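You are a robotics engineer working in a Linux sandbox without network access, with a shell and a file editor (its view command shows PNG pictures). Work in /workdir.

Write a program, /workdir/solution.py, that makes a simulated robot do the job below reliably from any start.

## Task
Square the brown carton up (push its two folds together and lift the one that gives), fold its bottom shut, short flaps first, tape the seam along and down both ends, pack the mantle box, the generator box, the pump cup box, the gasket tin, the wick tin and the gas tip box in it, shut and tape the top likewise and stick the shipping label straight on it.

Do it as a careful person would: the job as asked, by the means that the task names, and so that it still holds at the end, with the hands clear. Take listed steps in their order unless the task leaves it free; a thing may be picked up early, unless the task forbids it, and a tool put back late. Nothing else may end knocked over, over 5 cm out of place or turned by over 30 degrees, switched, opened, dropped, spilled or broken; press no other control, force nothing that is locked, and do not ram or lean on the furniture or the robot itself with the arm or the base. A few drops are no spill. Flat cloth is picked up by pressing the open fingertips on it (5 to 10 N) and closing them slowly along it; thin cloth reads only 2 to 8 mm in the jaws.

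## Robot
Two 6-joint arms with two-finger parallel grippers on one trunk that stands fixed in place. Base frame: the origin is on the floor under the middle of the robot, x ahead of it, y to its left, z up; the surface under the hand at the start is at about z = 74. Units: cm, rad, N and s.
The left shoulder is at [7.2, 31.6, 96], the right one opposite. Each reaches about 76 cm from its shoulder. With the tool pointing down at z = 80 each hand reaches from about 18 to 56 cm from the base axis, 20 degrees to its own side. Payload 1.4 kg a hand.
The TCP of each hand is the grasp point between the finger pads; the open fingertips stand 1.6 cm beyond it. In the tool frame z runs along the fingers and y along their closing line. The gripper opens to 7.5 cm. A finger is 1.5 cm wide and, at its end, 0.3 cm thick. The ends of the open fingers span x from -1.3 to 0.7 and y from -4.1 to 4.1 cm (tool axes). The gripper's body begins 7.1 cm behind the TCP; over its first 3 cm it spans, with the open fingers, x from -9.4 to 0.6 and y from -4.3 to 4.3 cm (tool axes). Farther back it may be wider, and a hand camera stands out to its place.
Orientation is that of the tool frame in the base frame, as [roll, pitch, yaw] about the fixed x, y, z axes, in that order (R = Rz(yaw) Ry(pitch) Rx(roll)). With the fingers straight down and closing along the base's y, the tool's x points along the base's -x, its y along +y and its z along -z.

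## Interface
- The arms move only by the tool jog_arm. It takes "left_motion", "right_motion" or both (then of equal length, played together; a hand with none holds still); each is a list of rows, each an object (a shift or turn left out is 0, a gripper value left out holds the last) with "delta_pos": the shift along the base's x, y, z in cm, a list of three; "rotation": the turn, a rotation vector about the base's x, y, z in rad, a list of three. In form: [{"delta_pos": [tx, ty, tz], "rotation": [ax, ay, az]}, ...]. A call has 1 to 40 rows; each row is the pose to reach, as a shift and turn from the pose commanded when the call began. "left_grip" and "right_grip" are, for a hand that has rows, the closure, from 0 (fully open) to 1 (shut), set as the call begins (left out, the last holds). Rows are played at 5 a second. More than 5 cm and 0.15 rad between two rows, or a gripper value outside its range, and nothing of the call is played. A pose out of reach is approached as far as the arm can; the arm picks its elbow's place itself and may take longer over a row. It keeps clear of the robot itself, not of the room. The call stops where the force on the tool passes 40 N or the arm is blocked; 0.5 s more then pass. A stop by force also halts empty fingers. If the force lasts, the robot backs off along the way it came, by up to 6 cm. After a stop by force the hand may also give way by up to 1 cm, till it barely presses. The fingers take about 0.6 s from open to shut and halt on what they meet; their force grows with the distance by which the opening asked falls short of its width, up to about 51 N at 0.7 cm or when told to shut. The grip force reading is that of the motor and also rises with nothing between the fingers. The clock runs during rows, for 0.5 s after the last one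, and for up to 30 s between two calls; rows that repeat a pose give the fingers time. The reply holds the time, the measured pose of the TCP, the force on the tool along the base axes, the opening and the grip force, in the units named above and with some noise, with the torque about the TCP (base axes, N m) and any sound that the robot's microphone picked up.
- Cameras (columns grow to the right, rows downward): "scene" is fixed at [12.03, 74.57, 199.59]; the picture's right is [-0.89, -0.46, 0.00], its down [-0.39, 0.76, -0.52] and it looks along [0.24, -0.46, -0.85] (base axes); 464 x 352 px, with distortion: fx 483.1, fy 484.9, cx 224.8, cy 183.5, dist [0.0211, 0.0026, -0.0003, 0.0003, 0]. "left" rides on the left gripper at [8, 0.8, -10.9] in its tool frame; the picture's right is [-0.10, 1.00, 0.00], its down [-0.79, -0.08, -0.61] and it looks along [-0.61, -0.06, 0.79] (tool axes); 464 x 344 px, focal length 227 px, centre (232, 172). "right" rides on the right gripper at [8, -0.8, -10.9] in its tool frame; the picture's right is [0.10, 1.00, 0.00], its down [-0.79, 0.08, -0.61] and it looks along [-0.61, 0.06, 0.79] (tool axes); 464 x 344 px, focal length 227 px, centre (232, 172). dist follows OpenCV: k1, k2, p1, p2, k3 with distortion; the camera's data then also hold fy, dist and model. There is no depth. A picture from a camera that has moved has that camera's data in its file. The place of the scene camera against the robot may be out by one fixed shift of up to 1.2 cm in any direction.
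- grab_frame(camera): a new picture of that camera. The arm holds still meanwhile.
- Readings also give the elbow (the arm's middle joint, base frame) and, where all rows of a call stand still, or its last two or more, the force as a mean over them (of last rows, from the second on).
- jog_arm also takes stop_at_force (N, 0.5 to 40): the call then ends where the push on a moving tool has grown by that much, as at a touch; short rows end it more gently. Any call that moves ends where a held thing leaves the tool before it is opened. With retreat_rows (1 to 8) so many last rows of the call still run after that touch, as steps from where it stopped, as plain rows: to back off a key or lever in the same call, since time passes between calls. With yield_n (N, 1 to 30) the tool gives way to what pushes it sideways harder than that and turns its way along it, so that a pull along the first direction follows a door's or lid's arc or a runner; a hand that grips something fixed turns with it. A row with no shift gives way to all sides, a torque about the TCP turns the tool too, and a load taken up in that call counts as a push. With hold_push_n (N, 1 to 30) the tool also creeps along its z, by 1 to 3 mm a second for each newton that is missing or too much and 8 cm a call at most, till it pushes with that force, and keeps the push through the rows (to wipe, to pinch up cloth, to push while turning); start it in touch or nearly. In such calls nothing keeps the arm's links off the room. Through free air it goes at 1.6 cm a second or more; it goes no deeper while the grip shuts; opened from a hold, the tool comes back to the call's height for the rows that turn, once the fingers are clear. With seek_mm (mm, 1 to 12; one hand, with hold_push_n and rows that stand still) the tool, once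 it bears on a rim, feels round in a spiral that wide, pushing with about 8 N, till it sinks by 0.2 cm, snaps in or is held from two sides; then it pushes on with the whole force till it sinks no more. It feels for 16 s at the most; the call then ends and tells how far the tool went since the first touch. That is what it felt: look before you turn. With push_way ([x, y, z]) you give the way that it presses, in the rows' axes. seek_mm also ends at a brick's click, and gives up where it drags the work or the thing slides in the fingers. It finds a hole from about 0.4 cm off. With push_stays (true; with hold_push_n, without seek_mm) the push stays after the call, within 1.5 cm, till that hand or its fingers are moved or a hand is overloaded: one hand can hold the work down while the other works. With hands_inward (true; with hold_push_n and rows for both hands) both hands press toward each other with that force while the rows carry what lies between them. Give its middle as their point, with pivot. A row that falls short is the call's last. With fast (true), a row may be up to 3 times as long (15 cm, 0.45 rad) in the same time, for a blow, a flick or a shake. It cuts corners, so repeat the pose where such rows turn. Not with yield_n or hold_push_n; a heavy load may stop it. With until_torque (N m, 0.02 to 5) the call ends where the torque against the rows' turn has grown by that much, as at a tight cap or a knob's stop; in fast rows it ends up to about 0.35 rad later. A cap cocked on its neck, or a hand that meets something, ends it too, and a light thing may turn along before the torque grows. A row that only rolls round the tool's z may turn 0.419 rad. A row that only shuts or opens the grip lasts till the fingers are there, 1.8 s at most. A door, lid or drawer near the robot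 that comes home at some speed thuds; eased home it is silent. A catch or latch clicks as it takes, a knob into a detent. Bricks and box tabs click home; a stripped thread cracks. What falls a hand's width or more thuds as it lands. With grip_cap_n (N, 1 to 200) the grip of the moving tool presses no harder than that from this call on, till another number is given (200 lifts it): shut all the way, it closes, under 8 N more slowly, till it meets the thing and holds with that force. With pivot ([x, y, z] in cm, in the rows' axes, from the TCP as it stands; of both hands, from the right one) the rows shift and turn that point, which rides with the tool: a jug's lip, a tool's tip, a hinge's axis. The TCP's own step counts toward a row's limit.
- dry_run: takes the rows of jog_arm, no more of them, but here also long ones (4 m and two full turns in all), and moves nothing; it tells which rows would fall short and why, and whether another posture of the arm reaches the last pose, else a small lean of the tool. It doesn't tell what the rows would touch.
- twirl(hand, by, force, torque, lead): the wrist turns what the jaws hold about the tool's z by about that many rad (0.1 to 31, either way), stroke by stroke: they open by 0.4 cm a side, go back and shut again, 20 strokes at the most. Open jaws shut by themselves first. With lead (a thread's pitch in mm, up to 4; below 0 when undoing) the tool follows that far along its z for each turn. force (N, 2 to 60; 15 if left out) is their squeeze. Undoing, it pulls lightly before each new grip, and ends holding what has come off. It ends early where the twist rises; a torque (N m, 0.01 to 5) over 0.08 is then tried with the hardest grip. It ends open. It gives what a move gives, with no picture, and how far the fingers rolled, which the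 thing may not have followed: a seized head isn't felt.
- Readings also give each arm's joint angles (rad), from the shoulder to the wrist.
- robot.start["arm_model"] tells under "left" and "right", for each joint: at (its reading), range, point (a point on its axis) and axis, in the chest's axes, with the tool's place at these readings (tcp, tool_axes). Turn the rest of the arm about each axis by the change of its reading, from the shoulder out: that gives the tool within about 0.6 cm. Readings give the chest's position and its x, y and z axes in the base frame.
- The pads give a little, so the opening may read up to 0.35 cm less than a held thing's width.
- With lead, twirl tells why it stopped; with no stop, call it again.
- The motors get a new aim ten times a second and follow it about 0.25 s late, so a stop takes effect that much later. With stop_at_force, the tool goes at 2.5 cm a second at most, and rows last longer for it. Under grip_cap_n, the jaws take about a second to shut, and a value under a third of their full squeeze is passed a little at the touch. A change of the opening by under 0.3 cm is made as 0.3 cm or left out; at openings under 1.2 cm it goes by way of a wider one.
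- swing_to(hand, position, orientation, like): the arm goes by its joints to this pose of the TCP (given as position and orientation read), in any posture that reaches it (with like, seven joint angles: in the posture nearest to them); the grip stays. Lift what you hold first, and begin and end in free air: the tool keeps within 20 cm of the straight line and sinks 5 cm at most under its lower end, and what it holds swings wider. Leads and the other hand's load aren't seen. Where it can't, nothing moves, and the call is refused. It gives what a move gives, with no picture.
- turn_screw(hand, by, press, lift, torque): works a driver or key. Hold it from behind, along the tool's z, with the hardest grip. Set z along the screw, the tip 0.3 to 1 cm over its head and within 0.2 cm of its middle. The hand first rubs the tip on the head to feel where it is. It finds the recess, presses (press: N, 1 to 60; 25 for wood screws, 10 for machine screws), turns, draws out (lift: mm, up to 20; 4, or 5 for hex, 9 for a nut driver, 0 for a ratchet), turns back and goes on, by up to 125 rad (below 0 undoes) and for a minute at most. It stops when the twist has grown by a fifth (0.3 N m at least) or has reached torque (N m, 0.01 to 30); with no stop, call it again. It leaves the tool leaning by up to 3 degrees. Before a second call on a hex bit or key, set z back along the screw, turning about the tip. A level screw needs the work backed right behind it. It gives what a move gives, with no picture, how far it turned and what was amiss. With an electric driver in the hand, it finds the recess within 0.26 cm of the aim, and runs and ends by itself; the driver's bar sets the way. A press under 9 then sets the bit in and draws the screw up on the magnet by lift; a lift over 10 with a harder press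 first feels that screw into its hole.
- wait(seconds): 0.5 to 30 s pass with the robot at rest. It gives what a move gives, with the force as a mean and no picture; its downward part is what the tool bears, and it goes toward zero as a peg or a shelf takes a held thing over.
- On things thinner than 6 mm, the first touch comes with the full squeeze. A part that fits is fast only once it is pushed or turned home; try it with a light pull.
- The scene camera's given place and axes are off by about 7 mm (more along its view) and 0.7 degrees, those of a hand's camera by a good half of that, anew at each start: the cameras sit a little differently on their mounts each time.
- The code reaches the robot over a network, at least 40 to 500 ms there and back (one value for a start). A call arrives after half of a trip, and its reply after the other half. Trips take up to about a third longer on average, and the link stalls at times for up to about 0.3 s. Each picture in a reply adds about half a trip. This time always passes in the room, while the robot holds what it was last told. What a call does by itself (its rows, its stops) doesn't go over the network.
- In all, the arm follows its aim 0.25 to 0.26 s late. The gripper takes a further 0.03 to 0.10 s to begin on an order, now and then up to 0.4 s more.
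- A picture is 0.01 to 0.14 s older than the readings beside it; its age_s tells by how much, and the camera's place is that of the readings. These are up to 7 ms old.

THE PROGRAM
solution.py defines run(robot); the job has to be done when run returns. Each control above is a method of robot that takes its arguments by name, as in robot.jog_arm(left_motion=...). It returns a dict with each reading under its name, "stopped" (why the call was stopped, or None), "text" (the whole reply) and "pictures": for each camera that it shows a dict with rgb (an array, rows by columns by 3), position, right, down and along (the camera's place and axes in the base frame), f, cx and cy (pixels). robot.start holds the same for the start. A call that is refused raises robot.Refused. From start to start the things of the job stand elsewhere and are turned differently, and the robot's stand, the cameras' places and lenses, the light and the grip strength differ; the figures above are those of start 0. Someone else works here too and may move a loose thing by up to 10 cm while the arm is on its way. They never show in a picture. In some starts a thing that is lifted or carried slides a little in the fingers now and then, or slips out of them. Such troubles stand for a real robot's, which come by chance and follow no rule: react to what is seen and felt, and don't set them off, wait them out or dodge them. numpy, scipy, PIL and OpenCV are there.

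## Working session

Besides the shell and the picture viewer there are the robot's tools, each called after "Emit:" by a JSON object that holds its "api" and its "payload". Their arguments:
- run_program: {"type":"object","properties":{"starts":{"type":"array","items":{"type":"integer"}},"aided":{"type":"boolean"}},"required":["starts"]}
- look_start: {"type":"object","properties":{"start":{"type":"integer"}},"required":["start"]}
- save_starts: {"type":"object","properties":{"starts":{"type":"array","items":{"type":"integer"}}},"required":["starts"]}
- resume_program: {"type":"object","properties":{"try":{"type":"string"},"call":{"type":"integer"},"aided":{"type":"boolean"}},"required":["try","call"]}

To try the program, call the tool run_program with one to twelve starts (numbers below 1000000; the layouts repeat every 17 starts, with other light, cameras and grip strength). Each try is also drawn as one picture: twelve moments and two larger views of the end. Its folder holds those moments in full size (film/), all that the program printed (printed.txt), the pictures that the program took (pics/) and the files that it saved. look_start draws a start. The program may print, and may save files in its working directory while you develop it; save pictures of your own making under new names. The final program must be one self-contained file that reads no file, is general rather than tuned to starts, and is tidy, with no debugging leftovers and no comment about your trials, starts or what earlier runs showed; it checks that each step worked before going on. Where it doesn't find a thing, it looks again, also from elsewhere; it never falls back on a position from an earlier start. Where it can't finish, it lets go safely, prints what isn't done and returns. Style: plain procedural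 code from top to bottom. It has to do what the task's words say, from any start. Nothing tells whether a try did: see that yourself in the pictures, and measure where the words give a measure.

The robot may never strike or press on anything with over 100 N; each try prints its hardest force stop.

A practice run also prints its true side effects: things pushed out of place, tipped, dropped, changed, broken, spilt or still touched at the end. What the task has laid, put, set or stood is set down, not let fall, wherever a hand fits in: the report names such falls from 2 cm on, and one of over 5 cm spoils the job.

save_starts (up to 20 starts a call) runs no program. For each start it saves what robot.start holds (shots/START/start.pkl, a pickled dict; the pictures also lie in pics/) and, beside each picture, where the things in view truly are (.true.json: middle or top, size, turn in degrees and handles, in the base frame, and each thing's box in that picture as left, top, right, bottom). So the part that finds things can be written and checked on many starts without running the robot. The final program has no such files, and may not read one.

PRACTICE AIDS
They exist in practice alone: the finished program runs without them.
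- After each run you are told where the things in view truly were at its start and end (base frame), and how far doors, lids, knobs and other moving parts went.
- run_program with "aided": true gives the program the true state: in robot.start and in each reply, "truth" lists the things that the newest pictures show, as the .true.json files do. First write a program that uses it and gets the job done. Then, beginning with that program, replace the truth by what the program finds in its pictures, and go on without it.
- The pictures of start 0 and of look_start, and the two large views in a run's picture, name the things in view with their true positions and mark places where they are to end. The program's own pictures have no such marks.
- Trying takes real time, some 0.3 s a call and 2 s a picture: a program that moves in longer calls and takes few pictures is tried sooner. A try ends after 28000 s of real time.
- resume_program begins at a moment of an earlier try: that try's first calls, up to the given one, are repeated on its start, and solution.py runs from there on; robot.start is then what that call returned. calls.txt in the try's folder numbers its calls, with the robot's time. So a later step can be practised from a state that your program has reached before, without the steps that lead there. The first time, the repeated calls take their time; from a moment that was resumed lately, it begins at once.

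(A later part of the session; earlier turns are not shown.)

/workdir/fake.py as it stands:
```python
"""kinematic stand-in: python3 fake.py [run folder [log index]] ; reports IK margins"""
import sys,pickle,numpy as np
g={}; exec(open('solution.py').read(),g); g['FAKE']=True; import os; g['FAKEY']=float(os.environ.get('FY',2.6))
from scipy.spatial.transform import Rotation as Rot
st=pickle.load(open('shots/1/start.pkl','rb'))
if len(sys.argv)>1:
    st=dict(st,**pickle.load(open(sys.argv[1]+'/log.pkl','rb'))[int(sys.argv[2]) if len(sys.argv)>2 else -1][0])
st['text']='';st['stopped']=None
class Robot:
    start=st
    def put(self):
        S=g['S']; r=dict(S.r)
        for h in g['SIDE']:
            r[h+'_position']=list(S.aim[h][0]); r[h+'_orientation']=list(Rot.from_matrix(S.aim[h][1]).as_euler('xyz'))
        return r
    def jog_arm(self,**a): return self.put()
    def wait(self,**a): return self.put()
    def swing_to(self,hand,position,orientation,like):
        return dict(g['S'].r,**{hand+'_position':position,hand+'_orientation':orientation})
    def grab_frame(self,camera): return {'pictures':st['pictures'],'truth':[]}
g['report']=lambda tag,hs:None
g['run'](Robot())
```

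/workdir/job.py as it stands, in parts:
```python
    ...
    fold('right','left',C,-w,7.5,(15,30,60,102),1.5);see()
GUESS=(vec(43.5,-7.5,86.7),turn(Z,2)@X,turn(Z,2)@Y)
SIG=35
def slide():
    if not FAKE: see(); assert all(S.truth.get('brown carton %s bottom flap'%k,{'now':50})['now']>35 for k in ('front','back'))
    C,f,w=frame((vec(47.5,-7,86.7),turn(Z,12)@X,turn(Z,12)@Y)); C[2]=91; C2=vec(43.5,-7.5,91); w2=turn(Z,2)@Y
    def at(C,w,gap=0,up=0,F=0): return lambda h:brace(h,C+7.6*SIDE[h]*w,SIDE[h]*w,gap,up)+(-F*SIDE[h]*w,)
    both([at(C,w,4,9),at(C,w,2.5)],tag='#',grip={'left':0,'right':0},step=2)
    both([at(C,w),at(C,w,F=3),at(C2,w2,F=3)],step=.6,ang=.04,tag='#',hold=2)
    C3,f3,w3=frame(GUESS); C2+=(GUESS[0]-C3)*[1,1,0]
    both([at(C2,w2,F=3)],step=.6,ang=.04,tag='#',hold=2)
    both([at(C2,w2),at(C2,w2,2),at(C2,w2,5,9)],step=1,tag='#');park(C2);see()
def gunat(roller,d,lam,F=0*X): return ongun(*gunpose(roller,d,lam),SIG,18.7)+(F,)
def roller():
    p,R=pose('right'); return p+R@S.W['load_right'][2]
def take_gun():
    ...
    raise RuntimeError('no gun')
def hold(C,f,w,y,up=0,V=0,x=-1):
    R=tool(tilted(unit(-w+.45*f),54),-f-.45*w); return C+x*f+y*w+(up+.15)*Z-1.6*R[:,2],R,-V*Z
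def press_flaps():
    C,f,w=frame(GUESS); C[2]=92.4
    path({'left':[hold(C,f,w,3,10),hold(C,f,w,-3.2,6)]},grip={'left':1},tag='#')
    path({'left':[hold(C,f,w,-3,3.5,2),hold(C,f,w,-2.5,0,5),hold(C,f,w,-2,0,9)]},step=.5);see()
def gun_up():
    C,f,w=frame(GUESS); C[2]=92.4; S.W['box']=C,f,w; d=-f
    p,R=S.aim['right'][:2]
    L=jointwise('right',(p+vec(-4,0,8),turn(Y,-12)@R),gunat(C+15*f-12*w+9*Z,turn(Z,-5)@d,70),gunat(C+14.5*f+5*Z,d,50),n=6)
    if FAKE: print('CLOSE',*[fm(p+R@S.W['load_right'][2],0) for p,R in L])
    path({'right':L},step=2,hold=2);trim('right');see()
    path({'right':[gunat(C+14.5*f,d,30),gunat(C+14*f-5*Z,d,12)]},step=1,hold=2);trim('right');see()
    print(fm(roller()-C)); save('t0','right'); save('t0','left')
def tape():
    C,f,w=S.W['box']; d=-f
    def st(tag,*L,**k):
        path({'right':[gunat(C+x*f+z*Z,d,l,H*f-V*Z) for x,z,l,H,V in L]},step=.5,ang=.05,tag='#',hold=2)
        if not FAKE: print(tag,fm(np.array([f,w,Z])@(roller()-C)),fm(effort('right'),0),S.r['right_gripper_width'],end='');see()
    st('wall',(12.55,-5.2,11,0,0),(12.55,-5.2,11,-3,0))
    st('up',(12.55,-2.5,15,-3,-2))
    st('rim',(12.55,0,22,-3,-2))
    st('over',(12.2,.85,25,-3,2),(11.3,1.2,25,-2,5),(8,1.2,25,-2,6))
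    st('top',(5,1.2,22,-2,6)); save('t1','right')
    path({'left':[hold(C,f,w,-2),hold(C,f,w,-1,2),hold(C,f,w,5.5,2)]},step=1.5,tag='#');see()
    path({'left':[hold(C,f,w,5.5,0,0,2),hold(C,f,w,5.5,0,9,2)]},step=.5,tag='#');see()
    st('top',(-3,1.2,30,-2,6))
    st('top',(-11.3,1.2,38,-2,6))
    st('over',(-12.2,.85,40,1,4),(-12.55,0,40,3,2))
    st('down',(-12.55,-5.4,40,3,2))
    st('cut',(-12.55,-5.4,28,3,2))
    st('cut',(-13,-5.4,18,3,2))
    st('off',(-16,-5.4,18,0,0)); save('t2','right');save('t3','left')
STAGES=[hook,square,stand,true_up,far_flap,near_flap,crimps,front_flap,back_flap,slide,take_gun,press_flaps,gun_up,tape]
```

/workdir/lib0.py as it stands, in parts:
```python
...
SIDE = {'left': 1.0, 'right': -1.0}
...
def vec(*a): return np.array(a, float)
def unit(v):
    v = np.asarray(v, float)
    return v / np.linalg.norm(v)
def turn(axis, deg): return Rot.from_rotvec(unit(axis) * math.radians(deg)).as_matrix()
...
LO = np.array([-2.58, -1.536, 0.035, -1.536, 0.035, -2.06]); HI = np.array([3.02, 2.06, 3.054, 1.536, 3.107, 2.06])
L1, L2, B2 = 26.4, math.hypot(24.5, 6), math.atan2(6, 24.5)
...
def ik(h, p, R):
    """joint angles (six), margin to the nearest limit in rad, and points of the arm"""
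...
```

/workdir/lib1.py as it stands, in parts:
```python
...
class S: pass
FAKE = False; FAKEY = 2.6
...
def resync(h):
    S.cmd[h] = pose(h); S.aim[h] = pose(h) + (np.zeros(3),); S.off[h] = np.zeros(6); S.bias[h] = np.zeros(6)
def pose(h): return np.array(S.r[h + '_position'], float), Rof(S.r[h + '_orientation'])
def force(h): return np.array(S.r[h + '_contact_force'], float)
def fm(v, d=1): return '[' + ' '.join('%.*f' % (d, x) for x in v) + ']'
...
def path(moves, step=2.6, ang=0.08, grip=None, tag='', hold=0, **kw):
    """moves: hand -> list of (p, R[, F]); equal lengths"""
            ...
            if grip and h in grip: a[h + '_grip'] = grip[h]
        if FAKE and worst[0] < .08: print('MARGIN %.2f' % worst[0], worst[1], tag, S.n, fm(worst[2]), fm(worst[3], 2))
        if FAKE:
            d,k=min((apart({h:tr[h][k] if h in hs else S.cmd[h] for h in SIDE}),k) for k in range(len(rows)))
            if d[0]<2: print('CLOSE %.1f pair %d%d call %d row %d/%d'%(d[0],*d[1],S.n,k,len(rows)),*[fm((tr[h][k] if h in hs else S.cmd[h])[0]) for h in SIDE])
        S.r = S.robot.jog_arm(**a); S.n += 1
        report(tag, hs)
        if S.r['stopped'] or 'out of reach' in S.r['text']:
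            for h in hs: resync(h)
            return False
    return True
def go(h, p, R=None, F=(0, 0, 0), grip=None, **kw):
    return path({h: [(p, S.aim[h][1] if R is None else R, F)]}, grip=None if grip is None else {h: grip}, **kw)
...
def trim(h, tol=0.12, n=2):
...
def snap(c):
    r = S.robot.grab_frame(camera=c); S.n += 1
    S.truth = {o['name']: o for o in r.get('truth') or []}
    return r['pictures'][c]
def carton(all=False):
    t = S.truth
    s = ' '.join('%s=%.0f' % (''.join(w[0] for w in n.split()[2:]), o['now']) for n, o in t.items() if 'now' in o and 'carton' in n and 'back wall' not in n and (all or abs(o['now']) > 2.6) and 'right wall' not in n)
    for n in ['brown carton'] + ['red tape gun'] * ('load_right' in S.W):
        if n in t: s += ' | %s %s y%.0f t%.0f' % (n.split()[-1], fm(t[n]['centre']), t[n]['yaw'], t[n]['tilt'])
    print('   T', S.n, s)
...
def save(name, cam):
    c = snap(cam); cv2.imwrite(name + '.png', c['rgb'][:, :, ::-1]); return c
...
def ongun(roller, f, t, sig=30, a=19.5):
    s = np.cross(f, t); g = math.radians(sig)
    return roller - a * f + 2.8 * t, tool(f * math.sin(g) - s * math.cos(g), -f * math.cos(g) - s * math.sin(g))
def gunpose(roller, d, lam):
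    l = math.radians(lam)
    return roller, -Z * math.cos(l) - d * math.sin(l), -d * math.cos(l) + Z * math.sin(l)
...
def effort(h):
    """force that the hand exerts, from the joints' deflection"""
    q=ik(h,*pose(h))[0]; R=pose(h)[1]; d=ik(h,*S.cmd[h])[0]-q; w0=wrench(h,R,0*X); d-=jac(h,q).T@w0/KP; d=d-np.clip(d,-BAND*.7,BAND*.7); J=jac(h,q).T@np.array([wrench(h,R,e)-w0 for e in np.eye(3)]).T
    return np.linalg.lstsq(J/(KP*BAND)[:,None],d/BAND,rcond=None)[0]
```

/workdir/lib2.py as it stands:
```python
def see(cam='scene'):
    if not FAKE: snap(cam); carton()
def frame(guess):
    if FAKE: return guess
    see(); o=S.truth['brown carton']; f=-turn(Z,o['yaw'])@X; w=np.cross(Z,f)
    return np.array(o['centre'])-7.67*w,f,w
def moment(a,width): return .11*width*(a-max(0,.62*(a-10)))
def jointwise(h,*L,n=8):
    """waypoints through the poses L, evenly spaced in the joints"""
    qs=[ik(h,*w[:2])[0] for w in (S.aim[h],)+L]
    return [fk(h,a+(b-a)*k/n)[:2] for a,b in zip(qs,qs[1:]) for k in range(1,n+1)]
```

Emit:
{"api": "resume_program", "payload": {"try": "runs/077_start1", "call": 134, "aided": true}}

```text
start 1: the program ran to its end; ended at 355 s after 45 calls; force stops 0; side effects: or gun is still touched; or carton back bottom is still touched; or carton front bottom is still touched; picture: runs/078_start1/film.png
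truly, at the start (base frame, cm): brown carton middle [51.4, 10.1, 74.2], turned -88.0 degrees; mantle box middle [43.4, 39.2, 76.7], turned 67.0 degrees; brown carton inside top [46.9, 9.9, 81.8], turned -88.0 degrees; generator box middle [63.7, 32.1, 76.4], turned 68.0 degrees; pump cup box middle [47.1, 49.1, 76.6], turned 72.0 degrees; gasket tin middle [53.0, 35.1, 76.4], turned 67.0 degrees; wick tin middle [56.9, 45.4, 76.8], turned 72.0 degrees; gas tip box middle [67.6, 42.4, 76.5], turned 72.0 degrees; shipping label middle [54.4, -39.9, 82.7], turned -89.0 degrees; brown carton back bottom flap middle [43.0, -5.2, 75.1], turned to 0.0 degrees (shut 90.0, open 0.0); brown carton front bottom flap middle [42.5, 9.8, 74.2], turned to 0.0 degrees (shut 90.0, open 0.0); brown carton left bottom flap middle [42.8, 13.3, 74.8], turned to 0.0 degrees (shut 90.0, open 0.0); brown carton back wall middle [51.9, -4.9, 75.1], turned to 178.0 degrees (shut 90.0, open 0.0); brown carton left wall middle [51.3, 13.6, 74.8], turned to 2.0 degrees (shut 90.0, open 0.0); brown carton back top flap middle [60.7, -4.7, 75.1], turned to 0.0 degrees (shut 90.0, open 0.0); red tape gun middle [53.5, -24.4, 78.1], turned 1.0 degrees
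truly, at the end (base frame, cm): mantle box middle [43.4, 39.2, 76.7], turned 67.0 degrees; generator box middle [63.7, 32.1, 76.4], turned 68.0 degrees; pump cup box middle [47.1, 49.1, 76.6], turned 72.0 degrees; gasket tin middle [53.0, 35.1, 76.4], turned 67.0 degrees; wick tin middle [56.9, 45.4, 76.8], turned 72.0 degrees; gas tip box middle [67.6, 42.4, 76.5], turned 72.0 degrees; shipping label middle [54.4, -39.9, 82.7], turned -89.0 degrees; brown carton left bottom flap middle [43.6, -3.2, 91.0], turned to 94.8 degrees (shut 90.0, open 0.0); brown carton front bottom flap middle [47.0, 4.8, 91.7], turned to 90.3 degrees (shut 90.0, open 0.0); red tape gun middle [34.0, -6.4, 109.7], turned 1.0 degrees; brown carton back bottom flap middle [34.2, 3.2, 95.3], turned to -20.7 degrees (shut 90.0, open 0.0); brown carton back wall middle [35.5, 3.3, 86.6], turned to 87.6 degrees (shut 90.0, open 0.0); brown carton right bottom flap middle [42.8, 11.6, 91.3], turned to 90.0 degrees (shut 90.0, open 0.0); brown carton back top flap middle [35.4, 3.3, 77.8], turned to -1.9 degrees (shut 90.0, open 0.0); brown carton right wall middle [42.3, 15.4, 86.6], turned to 92.4 degrees (shut 90.0, open 0.0); brown carton right top flap middle [42.3, 15.3, 78.1], turned to 0.8 degrees (shut 90.0, open 0.0)
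truly, parts that move: brown carton back bottom flap turns from 90 (shut) to 0 (open) degrees: 0 at the start, -22.8 to 82.1 on the way, -20.7 at the end; brown carton front bottom flap turns from 90 (shut) to 0 (open) degrees: 0 at the start, 0 to 90.3 on the way, 90.3 at the end; brown carton left bottom flap turns from 90 (shut) to 0 (open) degrees: 0 at the start, 0 to 94.9 on the way, 94.8 at the end; brown carton back wall turns from 90 (shut) to 0 (open) degrees: 178 at the start, 87.6 to 178 on the way, 87.6 at the end; brown carton left wall turns from 90 (shut) to 0 (open) degrees: 2 at the start, 2 to 92.4 on the way, 92.4 at the end; brown carton back top flap turns from 90 (shut) to 0 (open) degrees: 0 at the start, -2 to 0.1 on the way, -1.9 at the end; brown carton right bottom flap turns from 90 (shut) to 0 (open) degrees: 87.6 at the start, 87.6 to 90 on the way, 90 at the end; brown carton right wall turns from 90 (shut) to 0 (open) degrees: 89 at the start, 88.5 to 92.4 on the way, 92.4 at the end
-0 -0] F[1 -4 7] w0.00  
   T 138 bbf=75 rbf=89 fbf=71 | carton [43.8 1.0 86.6] y-178 t90 | gun [53.7 -25.0 89.1] y1 t1
-- gun_up 138
   T 139 bbf=75 rbf=89 fbf=71 | carton [43.8 1.0 86.6] y-178 t90 | gun [53.7 -25.0 89.1] y1 t1
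140  r p[45.9 -6.5 111.8] e[-0.2 0.0 0.2] a[1 -0 0] F[-4 -1 -7] w2.18  
   T 142 bbf=76 rbf=89 fbf=72 | carton [43.7 1.1 86.6] y-178 t90 | gun [50.7 -6.6 109.7] y2 t91
143  r p[56.9 -6.3 105.7] e[-0.0 -0.1 -0.5] a[-1 1 -1] F[4 0 -2] w2.18  
   T 146 bbf=76 rbf=89 fbf=72 | carton [43.7 1.1 86.6] y-178 t90 | gun [59.3 -6.2 99.2] y3 t90
[12.9 0.3 -7.5]
-- tape 148
wall [12.6 0.4 -4.4] [-5 -3 2] 2.18   T 150 bbf=77 rbf=89 fbf=72 lbf=94 | carton [43.6 1.1 86.6] y-178 t90 | gun [58.9 -6.2 102.4] y7 t91
up [12.6 0.8 -0.7] [-3 -1 1] 2.18   T 152 bbf=77 rbf=89 fbf=72 lbf=94 | carton [43.6 1.1 86.6] y-178 t90 | gun [57.9 -6.1 106.1] y10 t92
rim [12.1 1.5 2.2] [-0 1 -1] 2.18   T 154 bbf=78 rbf=89 fbf=73 lbf=94 | carton [43.5 1.2 86.6] y-178 t90 | gun [56.3 -5.7 108.8] y10 t92
over [11.2 -1.0 0.8] [-4 -1 -2] 2.18   T 156 bbf=79 rbf=89 fbf=74 lbf=94 | carton [43.2 1.1 86.6] y-178 t90 | gun [54.4 -6.9 107.5] y-7 t87
top [9.5 -1.5 0.9] [-5 -1 -1] 2.18   T 158 bbf=82 rbf=89 fbf=76 lbf=94 | carton [42.1 1.2 86.7] y180 t90 | gun [53.0 -7.2 107.6] y-10 t86
   T 161 fbf=46 bbf=48 lbf=94 rbf=88 lw=89 | carton [41.5 7.4 86.6] y153 t90 | gun [49.5 -6.6 107.5] y-9 t88
   T 163 lbf=95 bbf=37 fbf=90 lw=92 rbf=90 | carton [46.9 9.9 86.6] y137 t90 | gun [49.5 -6.5 107.6] y-8 t88
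top [-0.2 -1.0 2.7] [-4 -1 -1] 2.18   T 165 lbf=95 bbf=19 fbf=90 lw=92 rbf=90 | carton [47.6 8.6 86.9] y126 t91 | gun [42.1 -7.1 109.3] y-8 t87
top [-9.2 -0.9 5.5] [-4 -0 -3] 2.18   T 167 lbf=95 fbf=90 lw=92 bbf=-23 rbf=90 | carton [50.2 4.7 86.6] y94 t90 | gun [30.6 -7.4 111.5] y-5 t87
over [-8.6 -0.7 7.3] [0 1 -1] 2.18   T 169 lbf=95 fbf=90 lw=92 bbf=-20 rbf=90 | carton [50.7 5.1 86.6] y94 t90 | gun [29.2 -7.3 112.5] y-3 t89
down [-6.7 0.2 3.6] [0 1 -2] 2.18   T 171 lbf=95 fbf=90 lw=92 bbf=-21 rbf=90 | carton [50.8 5.1 86.6] y94 t90 | gun [30.5 -6.7 108.5] y-2 t90
cut [-6.1 0.1 1.2] [-1 -1 1] 2.18   T 173 lbf=95 fbf=90 lw=92 bbf=-21 rbf=90 | carton [50.8 5.1 86.6] y94 t90 | gun [34.0 -6.4 107.3] y-3 t89
cut [-5.4 0.5 1.0] [-1 -1 -1] 2.18   T 175 lbf=95 fbf=90 lw=92 bbf=-21 rbf=90 | carton [50.8 5.1 86.6] y94 t90 | gun [36.6 -6.2 107.6] y-1 t89
off [-7.3 0.8 3.3] [-3 0 -3] 2.18   T 177 lbf=95 fbf=90 lw=92 bbf=-21 rbf=90 | carton [50.8 5.1 86.6] y94 t90 | gun [34.0 -6.4 109.7] y1 t90
```

```bash
cd /workdir && head -6 runs/078_start1/printed.txt; python3 - <<'E'
import cv2,glob,numpy as np
fs=sorted(glob.glob('runs/078_start1/film/*.png')); print([f[-8:-4] for f in fs])
ims=[cv2.imread(f) for f in fs]
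H,W=ims[0].shape[:2]
cr=[cv2.resize(ims[i][0:int(H*.6),int(W*.35):int(W*.8)],None,fx=1.5,fy=1.5,interpolation=cv2.INTER_CUBIC) for i in (2,4,5,6,7,11)]
t=[cv2.resize(cv2.imread('runs/078_start1/t%d.png'%i),cr[0].shape[1::-1]) for i in (0,1,2)]
cv2.imwrite('v/m.png',np.vstack([np.hstack(cr[:3]),np.hstack(cr[3:]),np.hstack(t)]))
E
```

```text
-- press_flaps 134
   T 135 bbf=48 fbf=48 lbf=94 | carton [44.0 0.0 86.6] y-179 t90 | gun [53.6 -25.0 88.9] y1 t1
137  l p[42.5 -8.8 92.8] e[-0.1 -0.3 -0.7] a[1 -0 -0] F[1 -4 7] w0.00  
   T 138 bbf=75 rbf=89 fbf=71 | carton [43.8 1.0 86.6] y-178 t90 | gun [53.7 -25.0 89.1] y1 t1
-- gun_up 138
   T 139 bbf=75 rbf=89 fbf=71 | carton [43.8 1.0 86.6] y-178 t90 | gun [53.7 -25.0 89.1] y1 t1
['258s', '277s', '289s', '299s', '308s', '314s', '320s', '327s', '339s', '345s', '351s', '355s']
```

View /workdir/v/m.png

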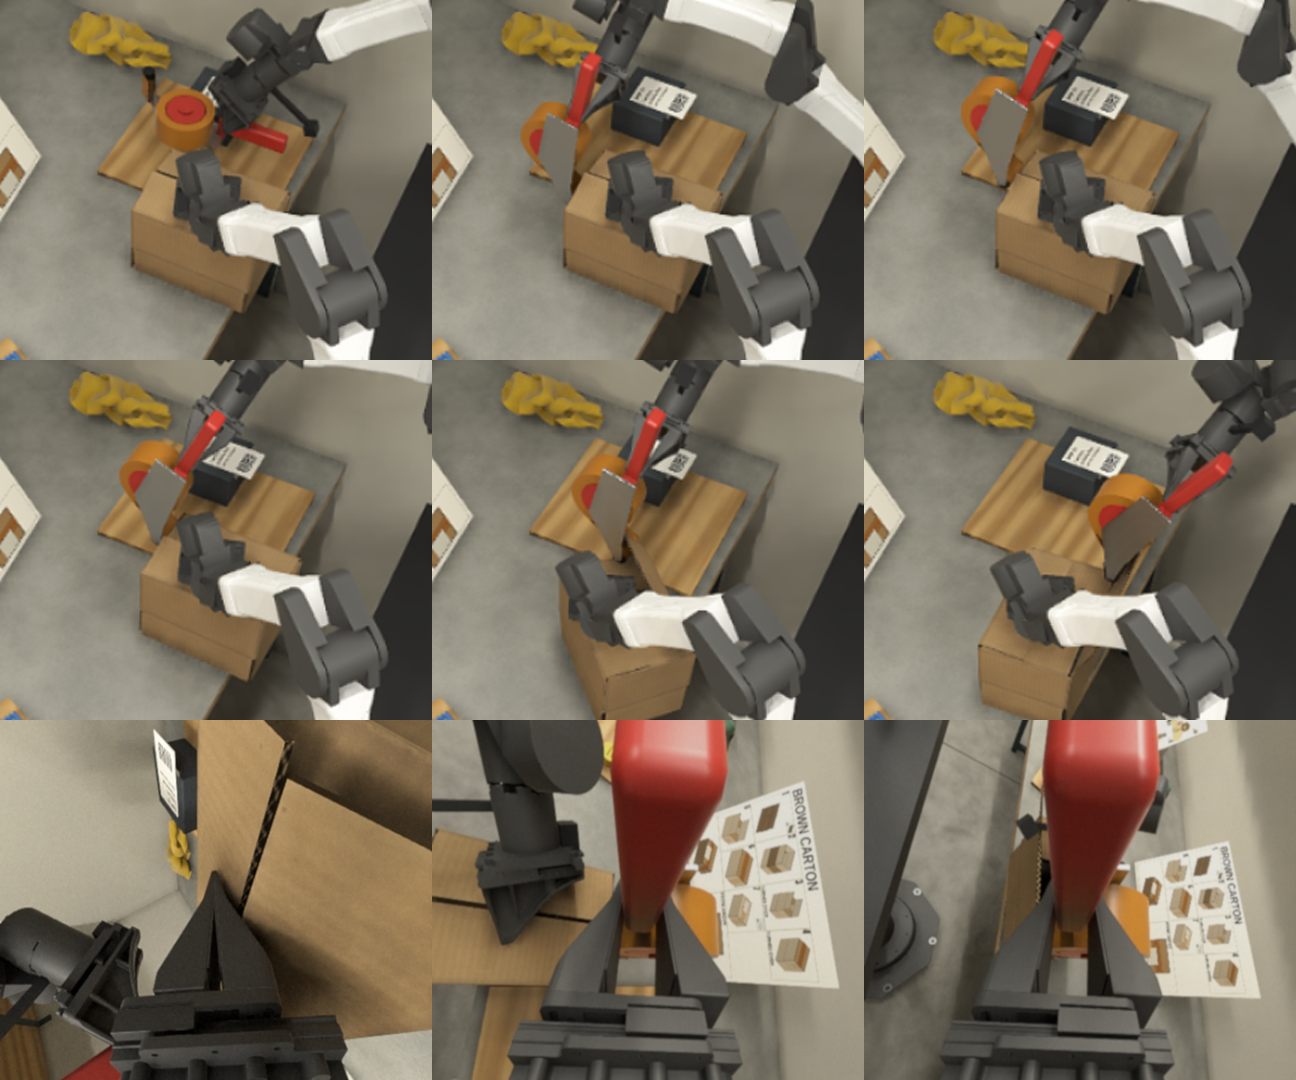

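```bash
cd /workdir; python3 - <<'E'
s=open('job.py').read()
s=s.replace("hold(C,f,w,-2.5,0,5),hold(C,f,w,-2,0,9)]","hold(C,f,w,-2.5,0,9),hold(C,f,w,-2,0,17)]")
s=s.replace("gunat(C+14*f-5*Z,d,12)]},step=1,hold=2);trim('right');see()\n    print(fm(roller()-C)); save('t0','right'); save('t0','left')","gunat(C+14*f-5*Z,d,8)]},step=1,hold=2)")
a=s.index("def tape():"); b=s.index("STAGES=")
s=s[:a]+'''def troller():
    o=S.truth['red tape gun']; c=np.array(o['centre']); v=np.array(o['handles'][0])-c
    s=turn(Z,o['yaw'])@-Y; s=turn(np.cross(Z,s),o['tilt']-90)@s; v=unit(v-s*(v@s)); f=turn(s,-13.8)@-v; t=np.cross(s,f)
    return c+14.15*f-5.05*t,f,t
def st(tag,*L,pic=None):
    C,f,w=S.W['box']; d=-f; M=np.array([f,w,Z])
    path({'right':[gunat(C+x*f+z*Z,d,l,H*f-V*Z) for x,z,l,H,V in L]},step=.5,ang=.05,tag='#',hold=2)
    if FAKE: return
    snap('scene'); T=S.truth
    if pic: save(pic,'right'); T=dict(T,**S.truth); S.truth=T
    r,n,t=troller(); print(tag,'read',fm(M@(roller()-C)),'true',fm(M@(r-C)),'lam %.0f'%np.degrees(np.arcsin(n@f)),fm(effort('right'),0),end='');carton()
def tape1():
    st('near',(13.5,-5,7,0,0))
    st('wall',(12.55,-5,7,0,0),(12.55,-5,7,-4,0))
    st('up',(12.55,-3,9,-4,0))
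    st('up',(12.55,-1,15,-4,0))
    st('up',(12.55,1,22,-4,0),pic='t0')
    st('up',(12.55,2.5,22,-4,0))
    st('dn',(10,1.2,22,-1,3),(10,1.2,22,-1,10))
    st('top',(5,1.2,22,-1,11),pic='t1')
def tape2():
    C,f,w=S.W['box']
    path({'left':[hold(C,f,w,-2),hold(C,f,w,-1,2),hold(C,f,w,5.5,2)]},step=1.5,tag='#');see()
    path({'left':[hold(C,f,w,5.5,0,0,2),hold(C,f,w,5.5,0,12,2)]},step=.5,tag='#');see()
    st('top',(-3,1.2,30,-1,11))
    st('top',(-9,1.2,38,-1,8),pic='t2')
    st('top',(-11,1.2,38,-1,3))
    st('over',(-14,1.2,40,-1,0))
    st('down',(-13.5,-5.4,40,0,1))
    st('wall',(-12.55,-5.4,40,4,1),pic='t3')
    st('cut',(-12.55,-5.4,28,3,1))
    st('cut',(-13,-5.4,18,3,1))
    st('off',(-16,-5.4,18,0,0),pic='t4')
'''+s[b:]
s=s.replace("gun_up,tape]","gun_up,tape1,tape2]")
open('job.py','w').write(s)
E
python3 mk.py runs/077_start1 take_gun tape1| grep -v "^CLOSE \["
```

```text
-- press_flaps 134
-- gun_up 136
MARGIN -0.16 right  137 [57.7 -7.0 106.3] [0.13 1.12 0.24 1.51 0.63 1.73]
-- tape1 138
MARGIN -0.17 right # 138 [57.5 -7.0 106.3] [0.13 1.12 0.24 1.53 0.63 1.74]
MARGIN -0.12 right # 139 [57.0 -7.0 106.3] [0.13 1.11 0.24 1.53 0.63 1.74]
MARGIN -0.08 right # 140 [56.4 -7.0 106.7] [0.13 1.10 0.24 1.54 0.63 1.74]
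MARGIN -0.04 right # 141 [55.6 -7.1 108.6] [0.14 1.06 0.24 1.53 0.64 1.74]
resume call 134
```

Emit:
{"api": "resume_program", "payload": {"try": "runs/077_start1", "call": 134, "aided": true}}

```text
start 1: the program crashed; ended at 301 s after 9 calls; force stops 0; side effects: or gun is still touched; or carton back bottom is still touched; or carton front bottom is still touched; picture: runs/079_start1/film.png
truly, at the start (base frame, cm): brown carton middle [51.4, 10.1, 74.2], turned -88.0 degrees; mantle box middle [43.4, 39.2, 76.7], turned 67.0 degrees; brown carton inside top [46.9, 9.9, 81.8], turned -88.0 degrees; generator box middle [63.7, 32.1, 76.4], turned 68.0 degrees; pump cup box middle [47.1, 49.1, 76.6], turned 72.0 degrees; gasket tin middle [53.0, 35.1, 76.4], turned 67.0 degrees; wick tin middle [56.9, 45.4, 76.8], turned 72.0 degrees; gas tip box middle [67.6, 42.4, 76.5], turned 72.0 degrees; shipping label middle [54.4, -39.9, 82.7], turned -89.0 degrees; brown carton back bottom flap middle [43.0, -5.2, 75.1], turned to 0.0 degrees (shut 90.0, open 0.0); brown carton front bottom flap middle [42.5, 9.8, 74.2], turned to 0.0 degrees (shut 90.0, open 0.0); brown carton left bottom flap middle [42.8, 13.3, 74.8], turned to 0.0 degrees (shut 90.0, open 0.0); brown carton back wall middle [51.9, -4.9, 75.1], turned to 178.0 degrees (shut 90.0, open 0.0); brown carton left wall middle [51.3, 13.6, 74.8], turned to 2.0 degrees (shut 90.0, open 0.0); brown carton back top flap middle [60.7, -4.7, 75.1], turned to 0.0 degrees (shut 90.0, open 0.0); red tape gun middle [53.5, -24.4, 78.1], turned 1.0 degrees
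truly, at the end (base frame, cm): brown carton middle [44.1, 0.8, 86.6], turned -178.0 degrees; mantle box middle [43.4, 39.2, 76.7], turned 67.0 degrees; brown carton inside top [44.3, -6.9, 91.1], turned -178.0 degrees; generator box middle [63.7, 32.1, 76.4], turned 68.0 degrees; pump cup box middle [47.1, 49.1, 76.6], turned 72.0 degrees; gasket tin middle [53.0, 35.1, 76.4], turned 67.0 degrees; wick tin middle [56.9, 45.4, 76.8], turned 72.0 degrees; gas tip box middle [67.6, 42.4, 76.5], turned 72.0 degrees; shipping label middle [54.4, -39.9, 82.7], turned -89.0 degrees; brown carton back bottom flap middle [44.0, -11.0, 93.1], turned to 69.4 degrees (shut 90.0, open 0.0); brown carton right bottom flap middle [36.7, -7.2, 91.4], turned to 88.9 degrees (shut 90.0, open 0.0); brown carton front bottom flap middle [44.2, -2.7, 93.2], turned to 67.4 degrees (shut 90.0, open 0.0); red tape gun middle [50.6, -6.7, 109.7], turned 2.0 degrees; brown carton back wall middle [44.1, -14.6, 86.6], turned to 91.6 degrees (shut 90.0, open 0.0); brown carton left bottom flap middle [51.5, -6.6, 91.0], turned to 94.3 degrees (shut 90.0, open 0.0); brown carton right wall middle [32.9, -7.2, 86.6], turned to 88.4 degrees (shut 90.0, open 0.0)
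truly, parts that move: brown carton back bottom flap turns from 90 (shut) to 0 (open) degrees: 0 at the start, 0 to 69.4 on the way, 69.4 at the end; brown carton front bottom flap turns from 90 (shut) to 0 (open) degrees: 0 at the start, 0 to 67.4 on the way, 67.4 at the end; brown carton left bottom flap turns from 90 (shut) to 0 (open) degrees: 0 at the start, 0 to 94.5 on the way, 94.3 at the end; brown carton back wall turns from 90 (shut) to 0 (open) degrees: 178 at the start, 91 to 178 on the way, 91.6 at the end; brown carton left wall turns from 90 (shut) to 0 (open) degrees: 2 at the start, 2 to 2 on the way, 2 at the end; brown carton back top flap turns from 90 (shut) to 0 (open) degrees: 0 at the start, 0 to 0.5 on the way, 0.5 at the end; brown carton right wall turns from 90 (shut) to 0 (open) degrees: 89 at the start, 88.4 to 89 on the way, 88.4 at the end; brown carton right bottom flap turns from 90 (shut) to 0 (open) degrees: 88.9 at the start, 88.9 to 88.9 on the way, 88.9 at the end
-- press_flaps 134
   T 135 bbf=48 fbf=48 lbf=94 | carton [44.0 0.0 86.6] y-179 t90 | gun [53.6 -25.0 88.9] y1 t1
137  l p[42.7 -9.6 93.4] e[0.1 -1.1 -0.1] a[-2 -2 -1] F[-1 -1 1] w0.00 stopped in row 19 (left hand): the arm was blocked; the commanded pose is now the measured one 
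   T 138 bbf=69 rbf=89 fbf=67 lbf=94 | carton [44.1 0.8 86.6] y-178 t90 | gun [51.9 -25.1 87.5] y1 t5
-- gun_up 138
   T 139 bbf=69 rbf=89 fbf=67 lbf=94 | carton [44.1 0.8 86.6] y-178 t90 | gun [51.9 -25.1 87.5] y1 t5
140  r p[43.8 -6.9 108.9] e[-2.5 -0.1 -2.7] a[5 -1 6] F[-5 -1 -5] w2.18  
   T 143 bbf=69 rbf=89 fbf=67 lbf=94 | carton [44.1 0.8 86.6] y-178 t90 | gun [50.6 -6.8 109.7] y2 t90
Traceback (most recent call last):
  File "solution.py", line 454, in run
    print('--',f.__name__,S.n); f()
                                ~^^
  File "solution.py", line 407, in gun_up
    path({'right':[gunat(C+14.5*f,d,30),gunat(C+14*f-5*Z,d,8)]},step=1,hold=2)
    ~~~~^^^^^^^^^^^^^^^^^^^^^^^^^^^^^^^^^^^^^^^^^^^^^^^^^^^^^^^^^^^^^^^^^^^^^^
  File "solution.py", line 133, in path
    if m < -.03 and not FAKE: raise RuntimeError('IK %s %s %s %s' % (h, tag, fm(p), fm(q, 2)))
                              ^^^^^^^^^^^^^^^^^^^^^^^^^^^^^^^^^^^^^^^^^^^^^^^^^^^^^^^^^^^^^^^^
RuntimeError: IK right  [57.7 -6.4 106.8] [0.14 1.11 0.24 1.46 0.64 1.75]
```

```bash
cd /workdir; cat > an12.py <<'E'
exec(open('lib0.py').read()); exec(open('lib1.py').read())
def marg(p,R):
    q,m,J=ik('right',p,R); D=np.linalg.norm(J[2]-J[0])
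    return min((q-LO).min(),(HI-q).min(),(L1+L2-D)/12,(q[4]-.25))
for sig in (28,35,42):
 for xc,yc in ((43.5,-7.5),(41.5,-7.5),(39.5,-7.5),(41.5,-12),(38,-12)):
  for name,x,z,lam in (('start',13,87.2,9),('cut',-13,87,18)):
    row=[]
    for yaw in range(-12,21,4):
        f=turn(Z,yaw)@X
        row.append('%d:%5.2f'%(yaw,marg(*ongun(*gunpose(vec(xc,yc,z)+x*X,-f,lam),sig,18.7))))
    print(sig,xc,yc,name.ljust(5),' '.join(row))
E
python3 an12.py
```

```text
28 43.5 -7.5 start -12:-0.11 -8: 0.00 -4: 0.12 0: 0.13 4:-0.03 8:-0.20 12:-0.37 16:-0.53 20:-0.68
28 43.5 -7.5 cut   -12:-0.30 -8:-0.20 -4:-0.09 0: 0.03 4: 0.16 8: 0.27 12: 0.24 16: 0.22 20: 0.21
28 41.5 -7.5 start -12:-0.12 -8:-0.01 -4: 0.12 0: 0.25 4: 0.12 8:-0.10 12:-0.22 16:-0.37 20:-0.52
28 41.5 -7.5 cut   -12:-0.33 -8:-0.23 -4:-0.13 0:-0.01 4: 0.13 8: 0.28 12: 0.25 16: 0.22 20: 0.21
28 39.5 -7.5 start -12:-0.13 -8:-0.02 -4: 0.11 0: 0.24 4: 0.25 8: 0.11 12:-0.23 16:-0.34 20:-0.44
28 39.5 -7.5 cut   -12:-0.37 -8:-0.28 -4:-0.17 0:-0.05 4: 0.08 8: 0.23 12: 0.26 16: 0.23 20: 0.22
28 41.5 -12 start -12: 0.03 -8: 0.15 -4: 0.26 0: 0.21 4:-0.00 8:-0.27 12:-0.38 16:-0.48 20:-0.57
28 41.5 -12 cut   -12:-0.09 -8: 0.04 -4: 0.19 0: 0.26 4: 0.23 8: 0.22 12: 0.21 16: 0.22 20: 0.14
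28 38 -12 start -12: 0.02 -8: 0.15 -4: 0.26 0: 0.24 4: 0.21 8:-0.02 12:-0.40 16:-0.50 20:-0.59
28 38 -12 cut   -12:-0.14 -8:-0.00 -4: 0.16 0: 0.27 4: 0.24 8: 0.22 12: 0.21 16: 0.22 20: 0.14
35 43.5 -7.5 start -12:-0.05 -8: 0.05 -4: 0.16 0: 0.06 4:-0.08 8:-0.23 12:-0.37 16:-0.51 20:-0.65
35 43.5 -7.5 cut   -12:-0.27 -8:-0.17 -4:-0.06 0: 0.05 4: 0.17 8: 0.30 12: 0.37 16: 0.35 20: 0.33
35 41.5 -7.5 start -12:-0.06 -8: 0.05 -4: 0.15 0: 0.21 4: 0.07 8:-0.12 12:-0.22 16:-0.36 20:-0.49
35 41.5 -7.5 cut   -12:-0.31 -8:-0.21 -4:-0.10 0: 0.01 4: 0.13 8: 0.26 12: 0.38 16: 0.35 20: 0.33
35 39.5 -7.5 start -12:-0.07 -8: 0.04 -4: 0.15 0: 0.26 4: 0.22 8: 0.07 12:-0.21 16:-0.30 20:-0.38
35 39.5 -7.5 cut   -12:-0.36 -8:-0.25 -4:-0.15 0:-0.03 4: 0.09 8: 0.22 12: 0.36 16: 0.36 20: 0.34
35 41.5 -12 start -12: 0.07 -8: 0.19 -4: 0.30 0: 0.16 4:-0.05 8:-0.24 12:-0.32 16:-0.40 20:-0.52
35 41.5 -12 cut   -12:-0.08 -8: 0.05 -4: 0.18 0: 0.32 4: 0.36 8: 0.34 12: 0.33 16: 0.31 20: 0.22
35 38 -12 start -12: 0.07 -8: 0.18 -4: 0.30 0: 0.36 4: 0.19 8:-0.00 12:-0.30 16:-0.43 20:-0.50
35 38 -12 cut   -12:-0.14 -8:-0.01 -4: 0.14 0: 0.29 4: 0.37 8: 0.34 12: 0.33 16: 0.29 20: 0.20
42 43.5 -7.5 start -12:-0.01 -8: 0.08 -4: 0.11 0:-0.01 4:-0.14 8:-0.26 12:-0.39 16:-0.51 20:-0.63
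42 43.5 -7.5 cut   -12:-0.27 -8:-0.17 -4:-0.06 0: 0.04 4: 0.16 8: 0.27 12: 0.39 16: 0.48 20: 0.46
42 41.5 -7.5 start -12:-0.02 -8: 0.07 -4: 0.17 0: 0.13 4: 0.01 8:-0.13 12:-0.23 16:-0.36 20:-0.48
42 41.5 -7.5 cut   -12:-0.31 -8:-0.21 -4:-0.11 0: 0.00 4: 0.12 8: 0.24 12: 0.36 16: 0.48 20: 0.46
42 39.5 -7.5 start -12:-0.03 -8: 0.06 -4: 0.16 0: 0.26 4: 0.16 8:-0.01 12:-0.21 16:-0.27 20:-0.33
42 39.5 -7.5 cut   -12:-0.36 -8:-0.26 -4:-0.15 0:-0.04 4: 0.07 8: 0.19 12: 0.32 16: 0.44 20: 0.47
42 41.5 -12 start -12: 0.10 -8: 0.20 -4: 0.23 0: 0.11 4:-0.16 8:-0.23 12:-0.29 16:-0.38 20:-0.49
42 41.5 -12 cut   -12:-0.09 -8: 0.03 -4: 0.15 0: 0.28 4: 0.41 8: 0.47 12: 0.42 16: 0.34 20: 0.26
42 38 -12 start -12: 0.09 -8: 0.19 -4: 0.29 0: 0.29 4: 0.15 8:-0.01 12:-0.30 16:-0.38 20:-0.44
42 38 -12 cut   -12:-0.17 -8:-0.04 -4: 0.09 0: 0.23 4: 0.37 8: 0.45 12: 0.38 16: 0.31 20: 0.24
```

```bash
cd /workdir && python3 - <<'E'
s=open('job.py').read()
s=s.replace("GUESS=(vec(43.5,-7.5,86.7)","GUESS=(vec(42,-7.8,86.7)").replace("C2=vec(43.5,-7.5,91)","C2=vec(41,-7.8,91)")
s=s.replace("def gunat(roller,d,lam,F=0*X): return ongun(*gunpose(roller,d,lam),SIG,18.7)+(F,)","""def gunat(roller,d,lam,F=0*X):
    L=[ongun(*gunpose(roller,turn(Z,a)@d,lam),SIG,18.7) for a in range(-10,11)]
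    return L[np.argmax([min(ik('right',*l)[1],.18)-.001*abs(i-10) for i,l in enumerate(L)])]+(F,)""")
s=s.replace("hold(C,f,w,-2,0,17)","hold(C,f,w,-2,0,14)").replace("V=0,x=-1)","V=0,x=0)").replace("st('top',(5,1.2,22,-1,11)","st('top',(6,1.2,22,-1,11)")
s=s.replace("hold(C,f,w,5.5,0,0,2),hold(C,f,w,5.5,0,12,2)","hold(C,f,w,5.5,0,0,4),hold(C,f,w,5.5,0,12,4)")
s=s.replace("d,8)]},step=1,hold=2)","d,10)]},step=1,hold=2)").replace("-5,7,","-5,9,").replace("(12.55,-3,9,","(12.55,-3,11,")
s=s.replace("trim('right');see()","see()")
open('job.py','w').write(s)
s=open('lib1.py').read()
s=s.replace("            for h in hs: resync(h)\n","            for h in (SIDE if S.r['stopped'] else hs): resync(h)\n")
open('lib1.py','w').write(s)
E
python3 mk.py runs/072_start1 back_flap tape1| grep -v "^CLOSE \["
```

```text
-- slide 116
MARGIN 0.03 right # 116 [50.3 -20.1 99.8] [-0.10 0.24 1.96 0.31 0.34 -2.03]
-- take_gun 122
-- press_flaps 127
-- gun_up 129
-- tape1 131
resume call 116
```

Emit:
{"api": "resume_program", "payload": {"try": "runs/072_start1", "call": 116, "aided": true}}

```text
start 1: the program crashed; ended at 291 s after 24 calls; force stops 0; side effects: or gun is still touched; or carton back bottom is still touched; or carton front bottom is still touched; picture: runs/080_start1/film.png
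truly, at the start (base frame, cm): brown carton middle [51.4, 10.1, 74.2], turned -88.0 degrees; mantle box middle [43.4, 39.2, 76.7], turned 67.0 degrees; brown carton inside top [46.9, 9.9, 81.8], turned -88.0 degrees; generator box middle [63.7, 32.1, 76.4], turned 68.0 degrees; pump cup box middle [47.1, 49.1, 76.6], turned 72.0 degrees; gasket tin middle [53.0, 35.1, 76.4], turned 67.0 degrees; wick tin middle [56.9, 45.4, 76.8], turned 72.0 degrees; gas tip box middle [67.6, 42.4, 76.5], turned 72.0 degrees; shipping label middle [54.4, -39.9, 82.7], turned -89.0 degrees; brown carton back bottom flap middle [43.0, -5.2, 75.1], turned to 0.0 degrees (shut 90.0, open 0.0); brown carton front bottom flap middle [42.5, 9.8, 74.2], turned to 0.0 degrees (shut 90.0, open 0.0); brown carton left bottom flap middle [42.8, 13.3, 74.8], turned to 0.0 degrees (shut 90.0, open 0.0); brown carton back wall middle [51.9, -4.9, 75.1], turned to 178.0 degrees (shut 90.0, open 0.0); brown carton left wall middle [51.3, 13.6, 74.8], turned to 2.0 degrees (shut 90.0, open 0.0); brown carton back top flap middle [60.7, -4.7, 75.1], turned to 0.0 degrees (shut 90.0, open 0.0); red tape gun middle [53.5, -24.4, 78.1], turned 1.0 degrees
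truly, at the end (base frame, cm): brown carton middle [42.1, 0.8, 86.6], turned -177.0 degrees; mantle box middle [43.4, 39.2, 76.7], turned 67.0 degrees; generator box middle [63.7, 32.1, 76.4], turned 68.0 degrees; pump cup box middle [47.1, 49.1, 76.6], turned 72.0 degrees; gasket tin middle [53.0, 35.1, 76.4], turned 67.0 degrees; wick tin middle [56.9, 45.4, 76.8], turned 72.0 degrees; gas tip box middle [67.6, 42.4, 76.5], turned 72.0 degrees; shipping label middle [54.4, -39.9, 82.7], turned -89.0 degrees; brown carton back bottom flap middle [42.2, -11.0, 93.0], turned to 69.9 degrees (shut 90.0, open 0.0); brown carton right bottom flap middle [34.9, -7.5, 91.4], turned to 89.2 degrees (shut 90.0, open 0.0); brown carton front bottom flap middle [42.3, -2.8, 93.1], turned to 68.0 degrees (shut 90.0, open 0.0); red tape gun middle [52.0, -25.1, 87.6], turned 1.0 degrees; brown carton back wall middle [42.4, -14.6, 86.6], turned to 92.5 degrees (shut 90.0, open 0.0); brown carton left bottom flap middle [49.6, -6.3, 91.0], turned to 94.3 degrees (shut 90.0, open 0.0); brown carton right wall middle [31.1, -7.5, 86.6], turned to 87.5 degrees (shut 90.0, open 0.0); brown carton left wall middle [53.4, -6.3, 86.6], turned to 87.5 degrees (shut 90.0, open 0.0)
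truly, parts that move: brown carton back bottom flap turns from 90 (shut) to 0 (open) degrees: 0 at the start, 0 to 69.9 on the way, 69.9 at the end; brown carton front bottom flap turns from 90 (shut) to 0 (open) degrees: 0 at the start, 0 to 68 on the way, 68 at the end; brown carton left bottom flap turns from 90 (shut) to 0 (open) degrees: 0 at the start, 0 to 94.7 on the way, 94.3 at the end; brown carton back wall turns from 90 (shut) to 0 (open) degrees: 178 at the start, 91.1 to 178 on the way, 92.5 at the end; brown carton left wall turns from 90 (shut) to 0 (open) degrees: 2 at the start, 2 to 88.9 on the way, 87.5 at the end; brown carton back top flap turns from 90 (shut) to 0 (open) degrees: 0 at the start, 0 to 0.1 on the way, 0.1 at the end; brown carton right bottom flap turns from 90 (shut) to 0 (open) degrees: 87.9 at the start, 87.6 to 89.2 on the way, 89.2 at the end; brown carton right wall turns from 90 (shut) to 0 (open) degrees: 88.6 at the start, 87.5 to 88.9 on the way, 87.5 at the end
-- slide 116
   T 117 fbf=48 bbf=48 rbf=88 lbf=95 lw=89 | carton [48.2 1.2 86.6] y-170 t90
   T 118 fbf=48 bbf=48 rbf=88 lbf=95 lw=89 | carton [48.2 1.2 86.6] y-170 t90
   T 121 fbf=48 bbf=48 rbf=88 lbf=94 | carton [43.0 -0.3 86.6] y-178 t90
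   T 125 fbf=48 bbf=48 rbf=88 lbf=94 | carton [42.3 -0.1 86.6] y-179 t90
-- take_gun 125
   T 127 bbf=48 fbf=48 lbf=94 lw=89 | carton [42.3 -0.1 86.6] y-179 t90
130 grip r p[48.9 -26.7 78.0] e[-0.1 -0.0 -0.1] a[0 0 1] F[-4 -1 1] w2.18  
131  r p[48.5 -26.9 80.7] e[-0.5 -0.1 -0.4] a[-0 1 0] F[1 1 -7] w2.18  
   T 132 fbf=48 bbf=48 | carton [42.3 -0.1 86.6] y-179 t90 | gun [53.0 -24.9 80.5] y1 t1
133  r p[49.1 -26.9 89.1] e[0.1 -0.1 -0.0] a[0 -0 0] F[-0 0 -7] w2.18  
   T 134 bbf=48 fbf=48 lbf=94 | carton [42.3 -0.1 86.6] y-179 t90 | gun [53.7 -24.9 89.0] y1 t1
-- press_flaps 134
   T 135 bbf=48 fbf=48 lbf=94 | carton [42.3 -0.1 86.6] y-179 t90 | gun [53.7 -24.9 89.0] y1 t1
137  l p[42.0 -9.5 93.3] e[0.1 -0.9 -0.2] a[-2 -1 -1] F[-0 -0 1] w0.00 stopped in row 17 (left hand): the arm was blocked (hand on something outside); the commanded pose is now the  
   T 138 bbf=70 rbf=89 fbf=68 lbf=94 lw=88 | carton [42.1 0.8 86.6] y-177 t90 | gun [52.0 -25.1 87.6] y1 t4
-- gun_up 138
   T 139 bbf=70 rbf=89 fbf=68 lbf=94 lw=88 | carton [42.1 0.8 86.6] y-177 t90 | gun [52.0 -25.1 87.6] y1 t4
Traceback (most recent call last):
  File "solution.py", line 456, in run
    print('--',f.__name__,S.n); f()
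                                ~^^
  File "solution.py", line 408, in gun_up
    path({'right':L},step=2,hold=2);see()
    ~~~~^^^^^^^^^^^^^^^^^^^^^^^^^^^
  File "solution.py", line 145, in path
    S.r = S.robot.jog_arm(**a); S.n += 1
          ~~~~~~~~~~~~~~~^^^^^
Refused: row 1 steps farther than a row can; nothing moved
```

```bash
cd /workdir && python3 - <<'E'
s=open('job.py').read()
s=s.replace("""hold(C,f,w,-2.5,0,9),hold(C,f,w,-2,0,14)]},step=.5);see()""","""hold(C,f,w,-2.5,0,6)]},step=.5);see()
    for V in (9,12,15):
        assert go('left',*hold(C,f,w,-2,0,V),hold=1);see()
        print(fm(S.cmd['left'][0]-pose('left')[0]),fm(ik('left',*S.cmd['left'])[0]-ik('left',*pose('left'))[0],2))
    save('h','left')""")
open('job.py','w').write(s)
s=open('lib1.py').read()
s=s.replace("S.bias[h] = np.zeros(6)\n","S.bias[h] = np.zeros(6); S.W['carry_' + h] = 0\n")
open('lib1.py','w').write(s)
E
python3 mk.py runs/080_start1 take_gun tape1| grep -v "^CLOSE \["
```

```text
-- press_flaps 134
-- gun_up 140
-- tape1 142
resume call 134
```

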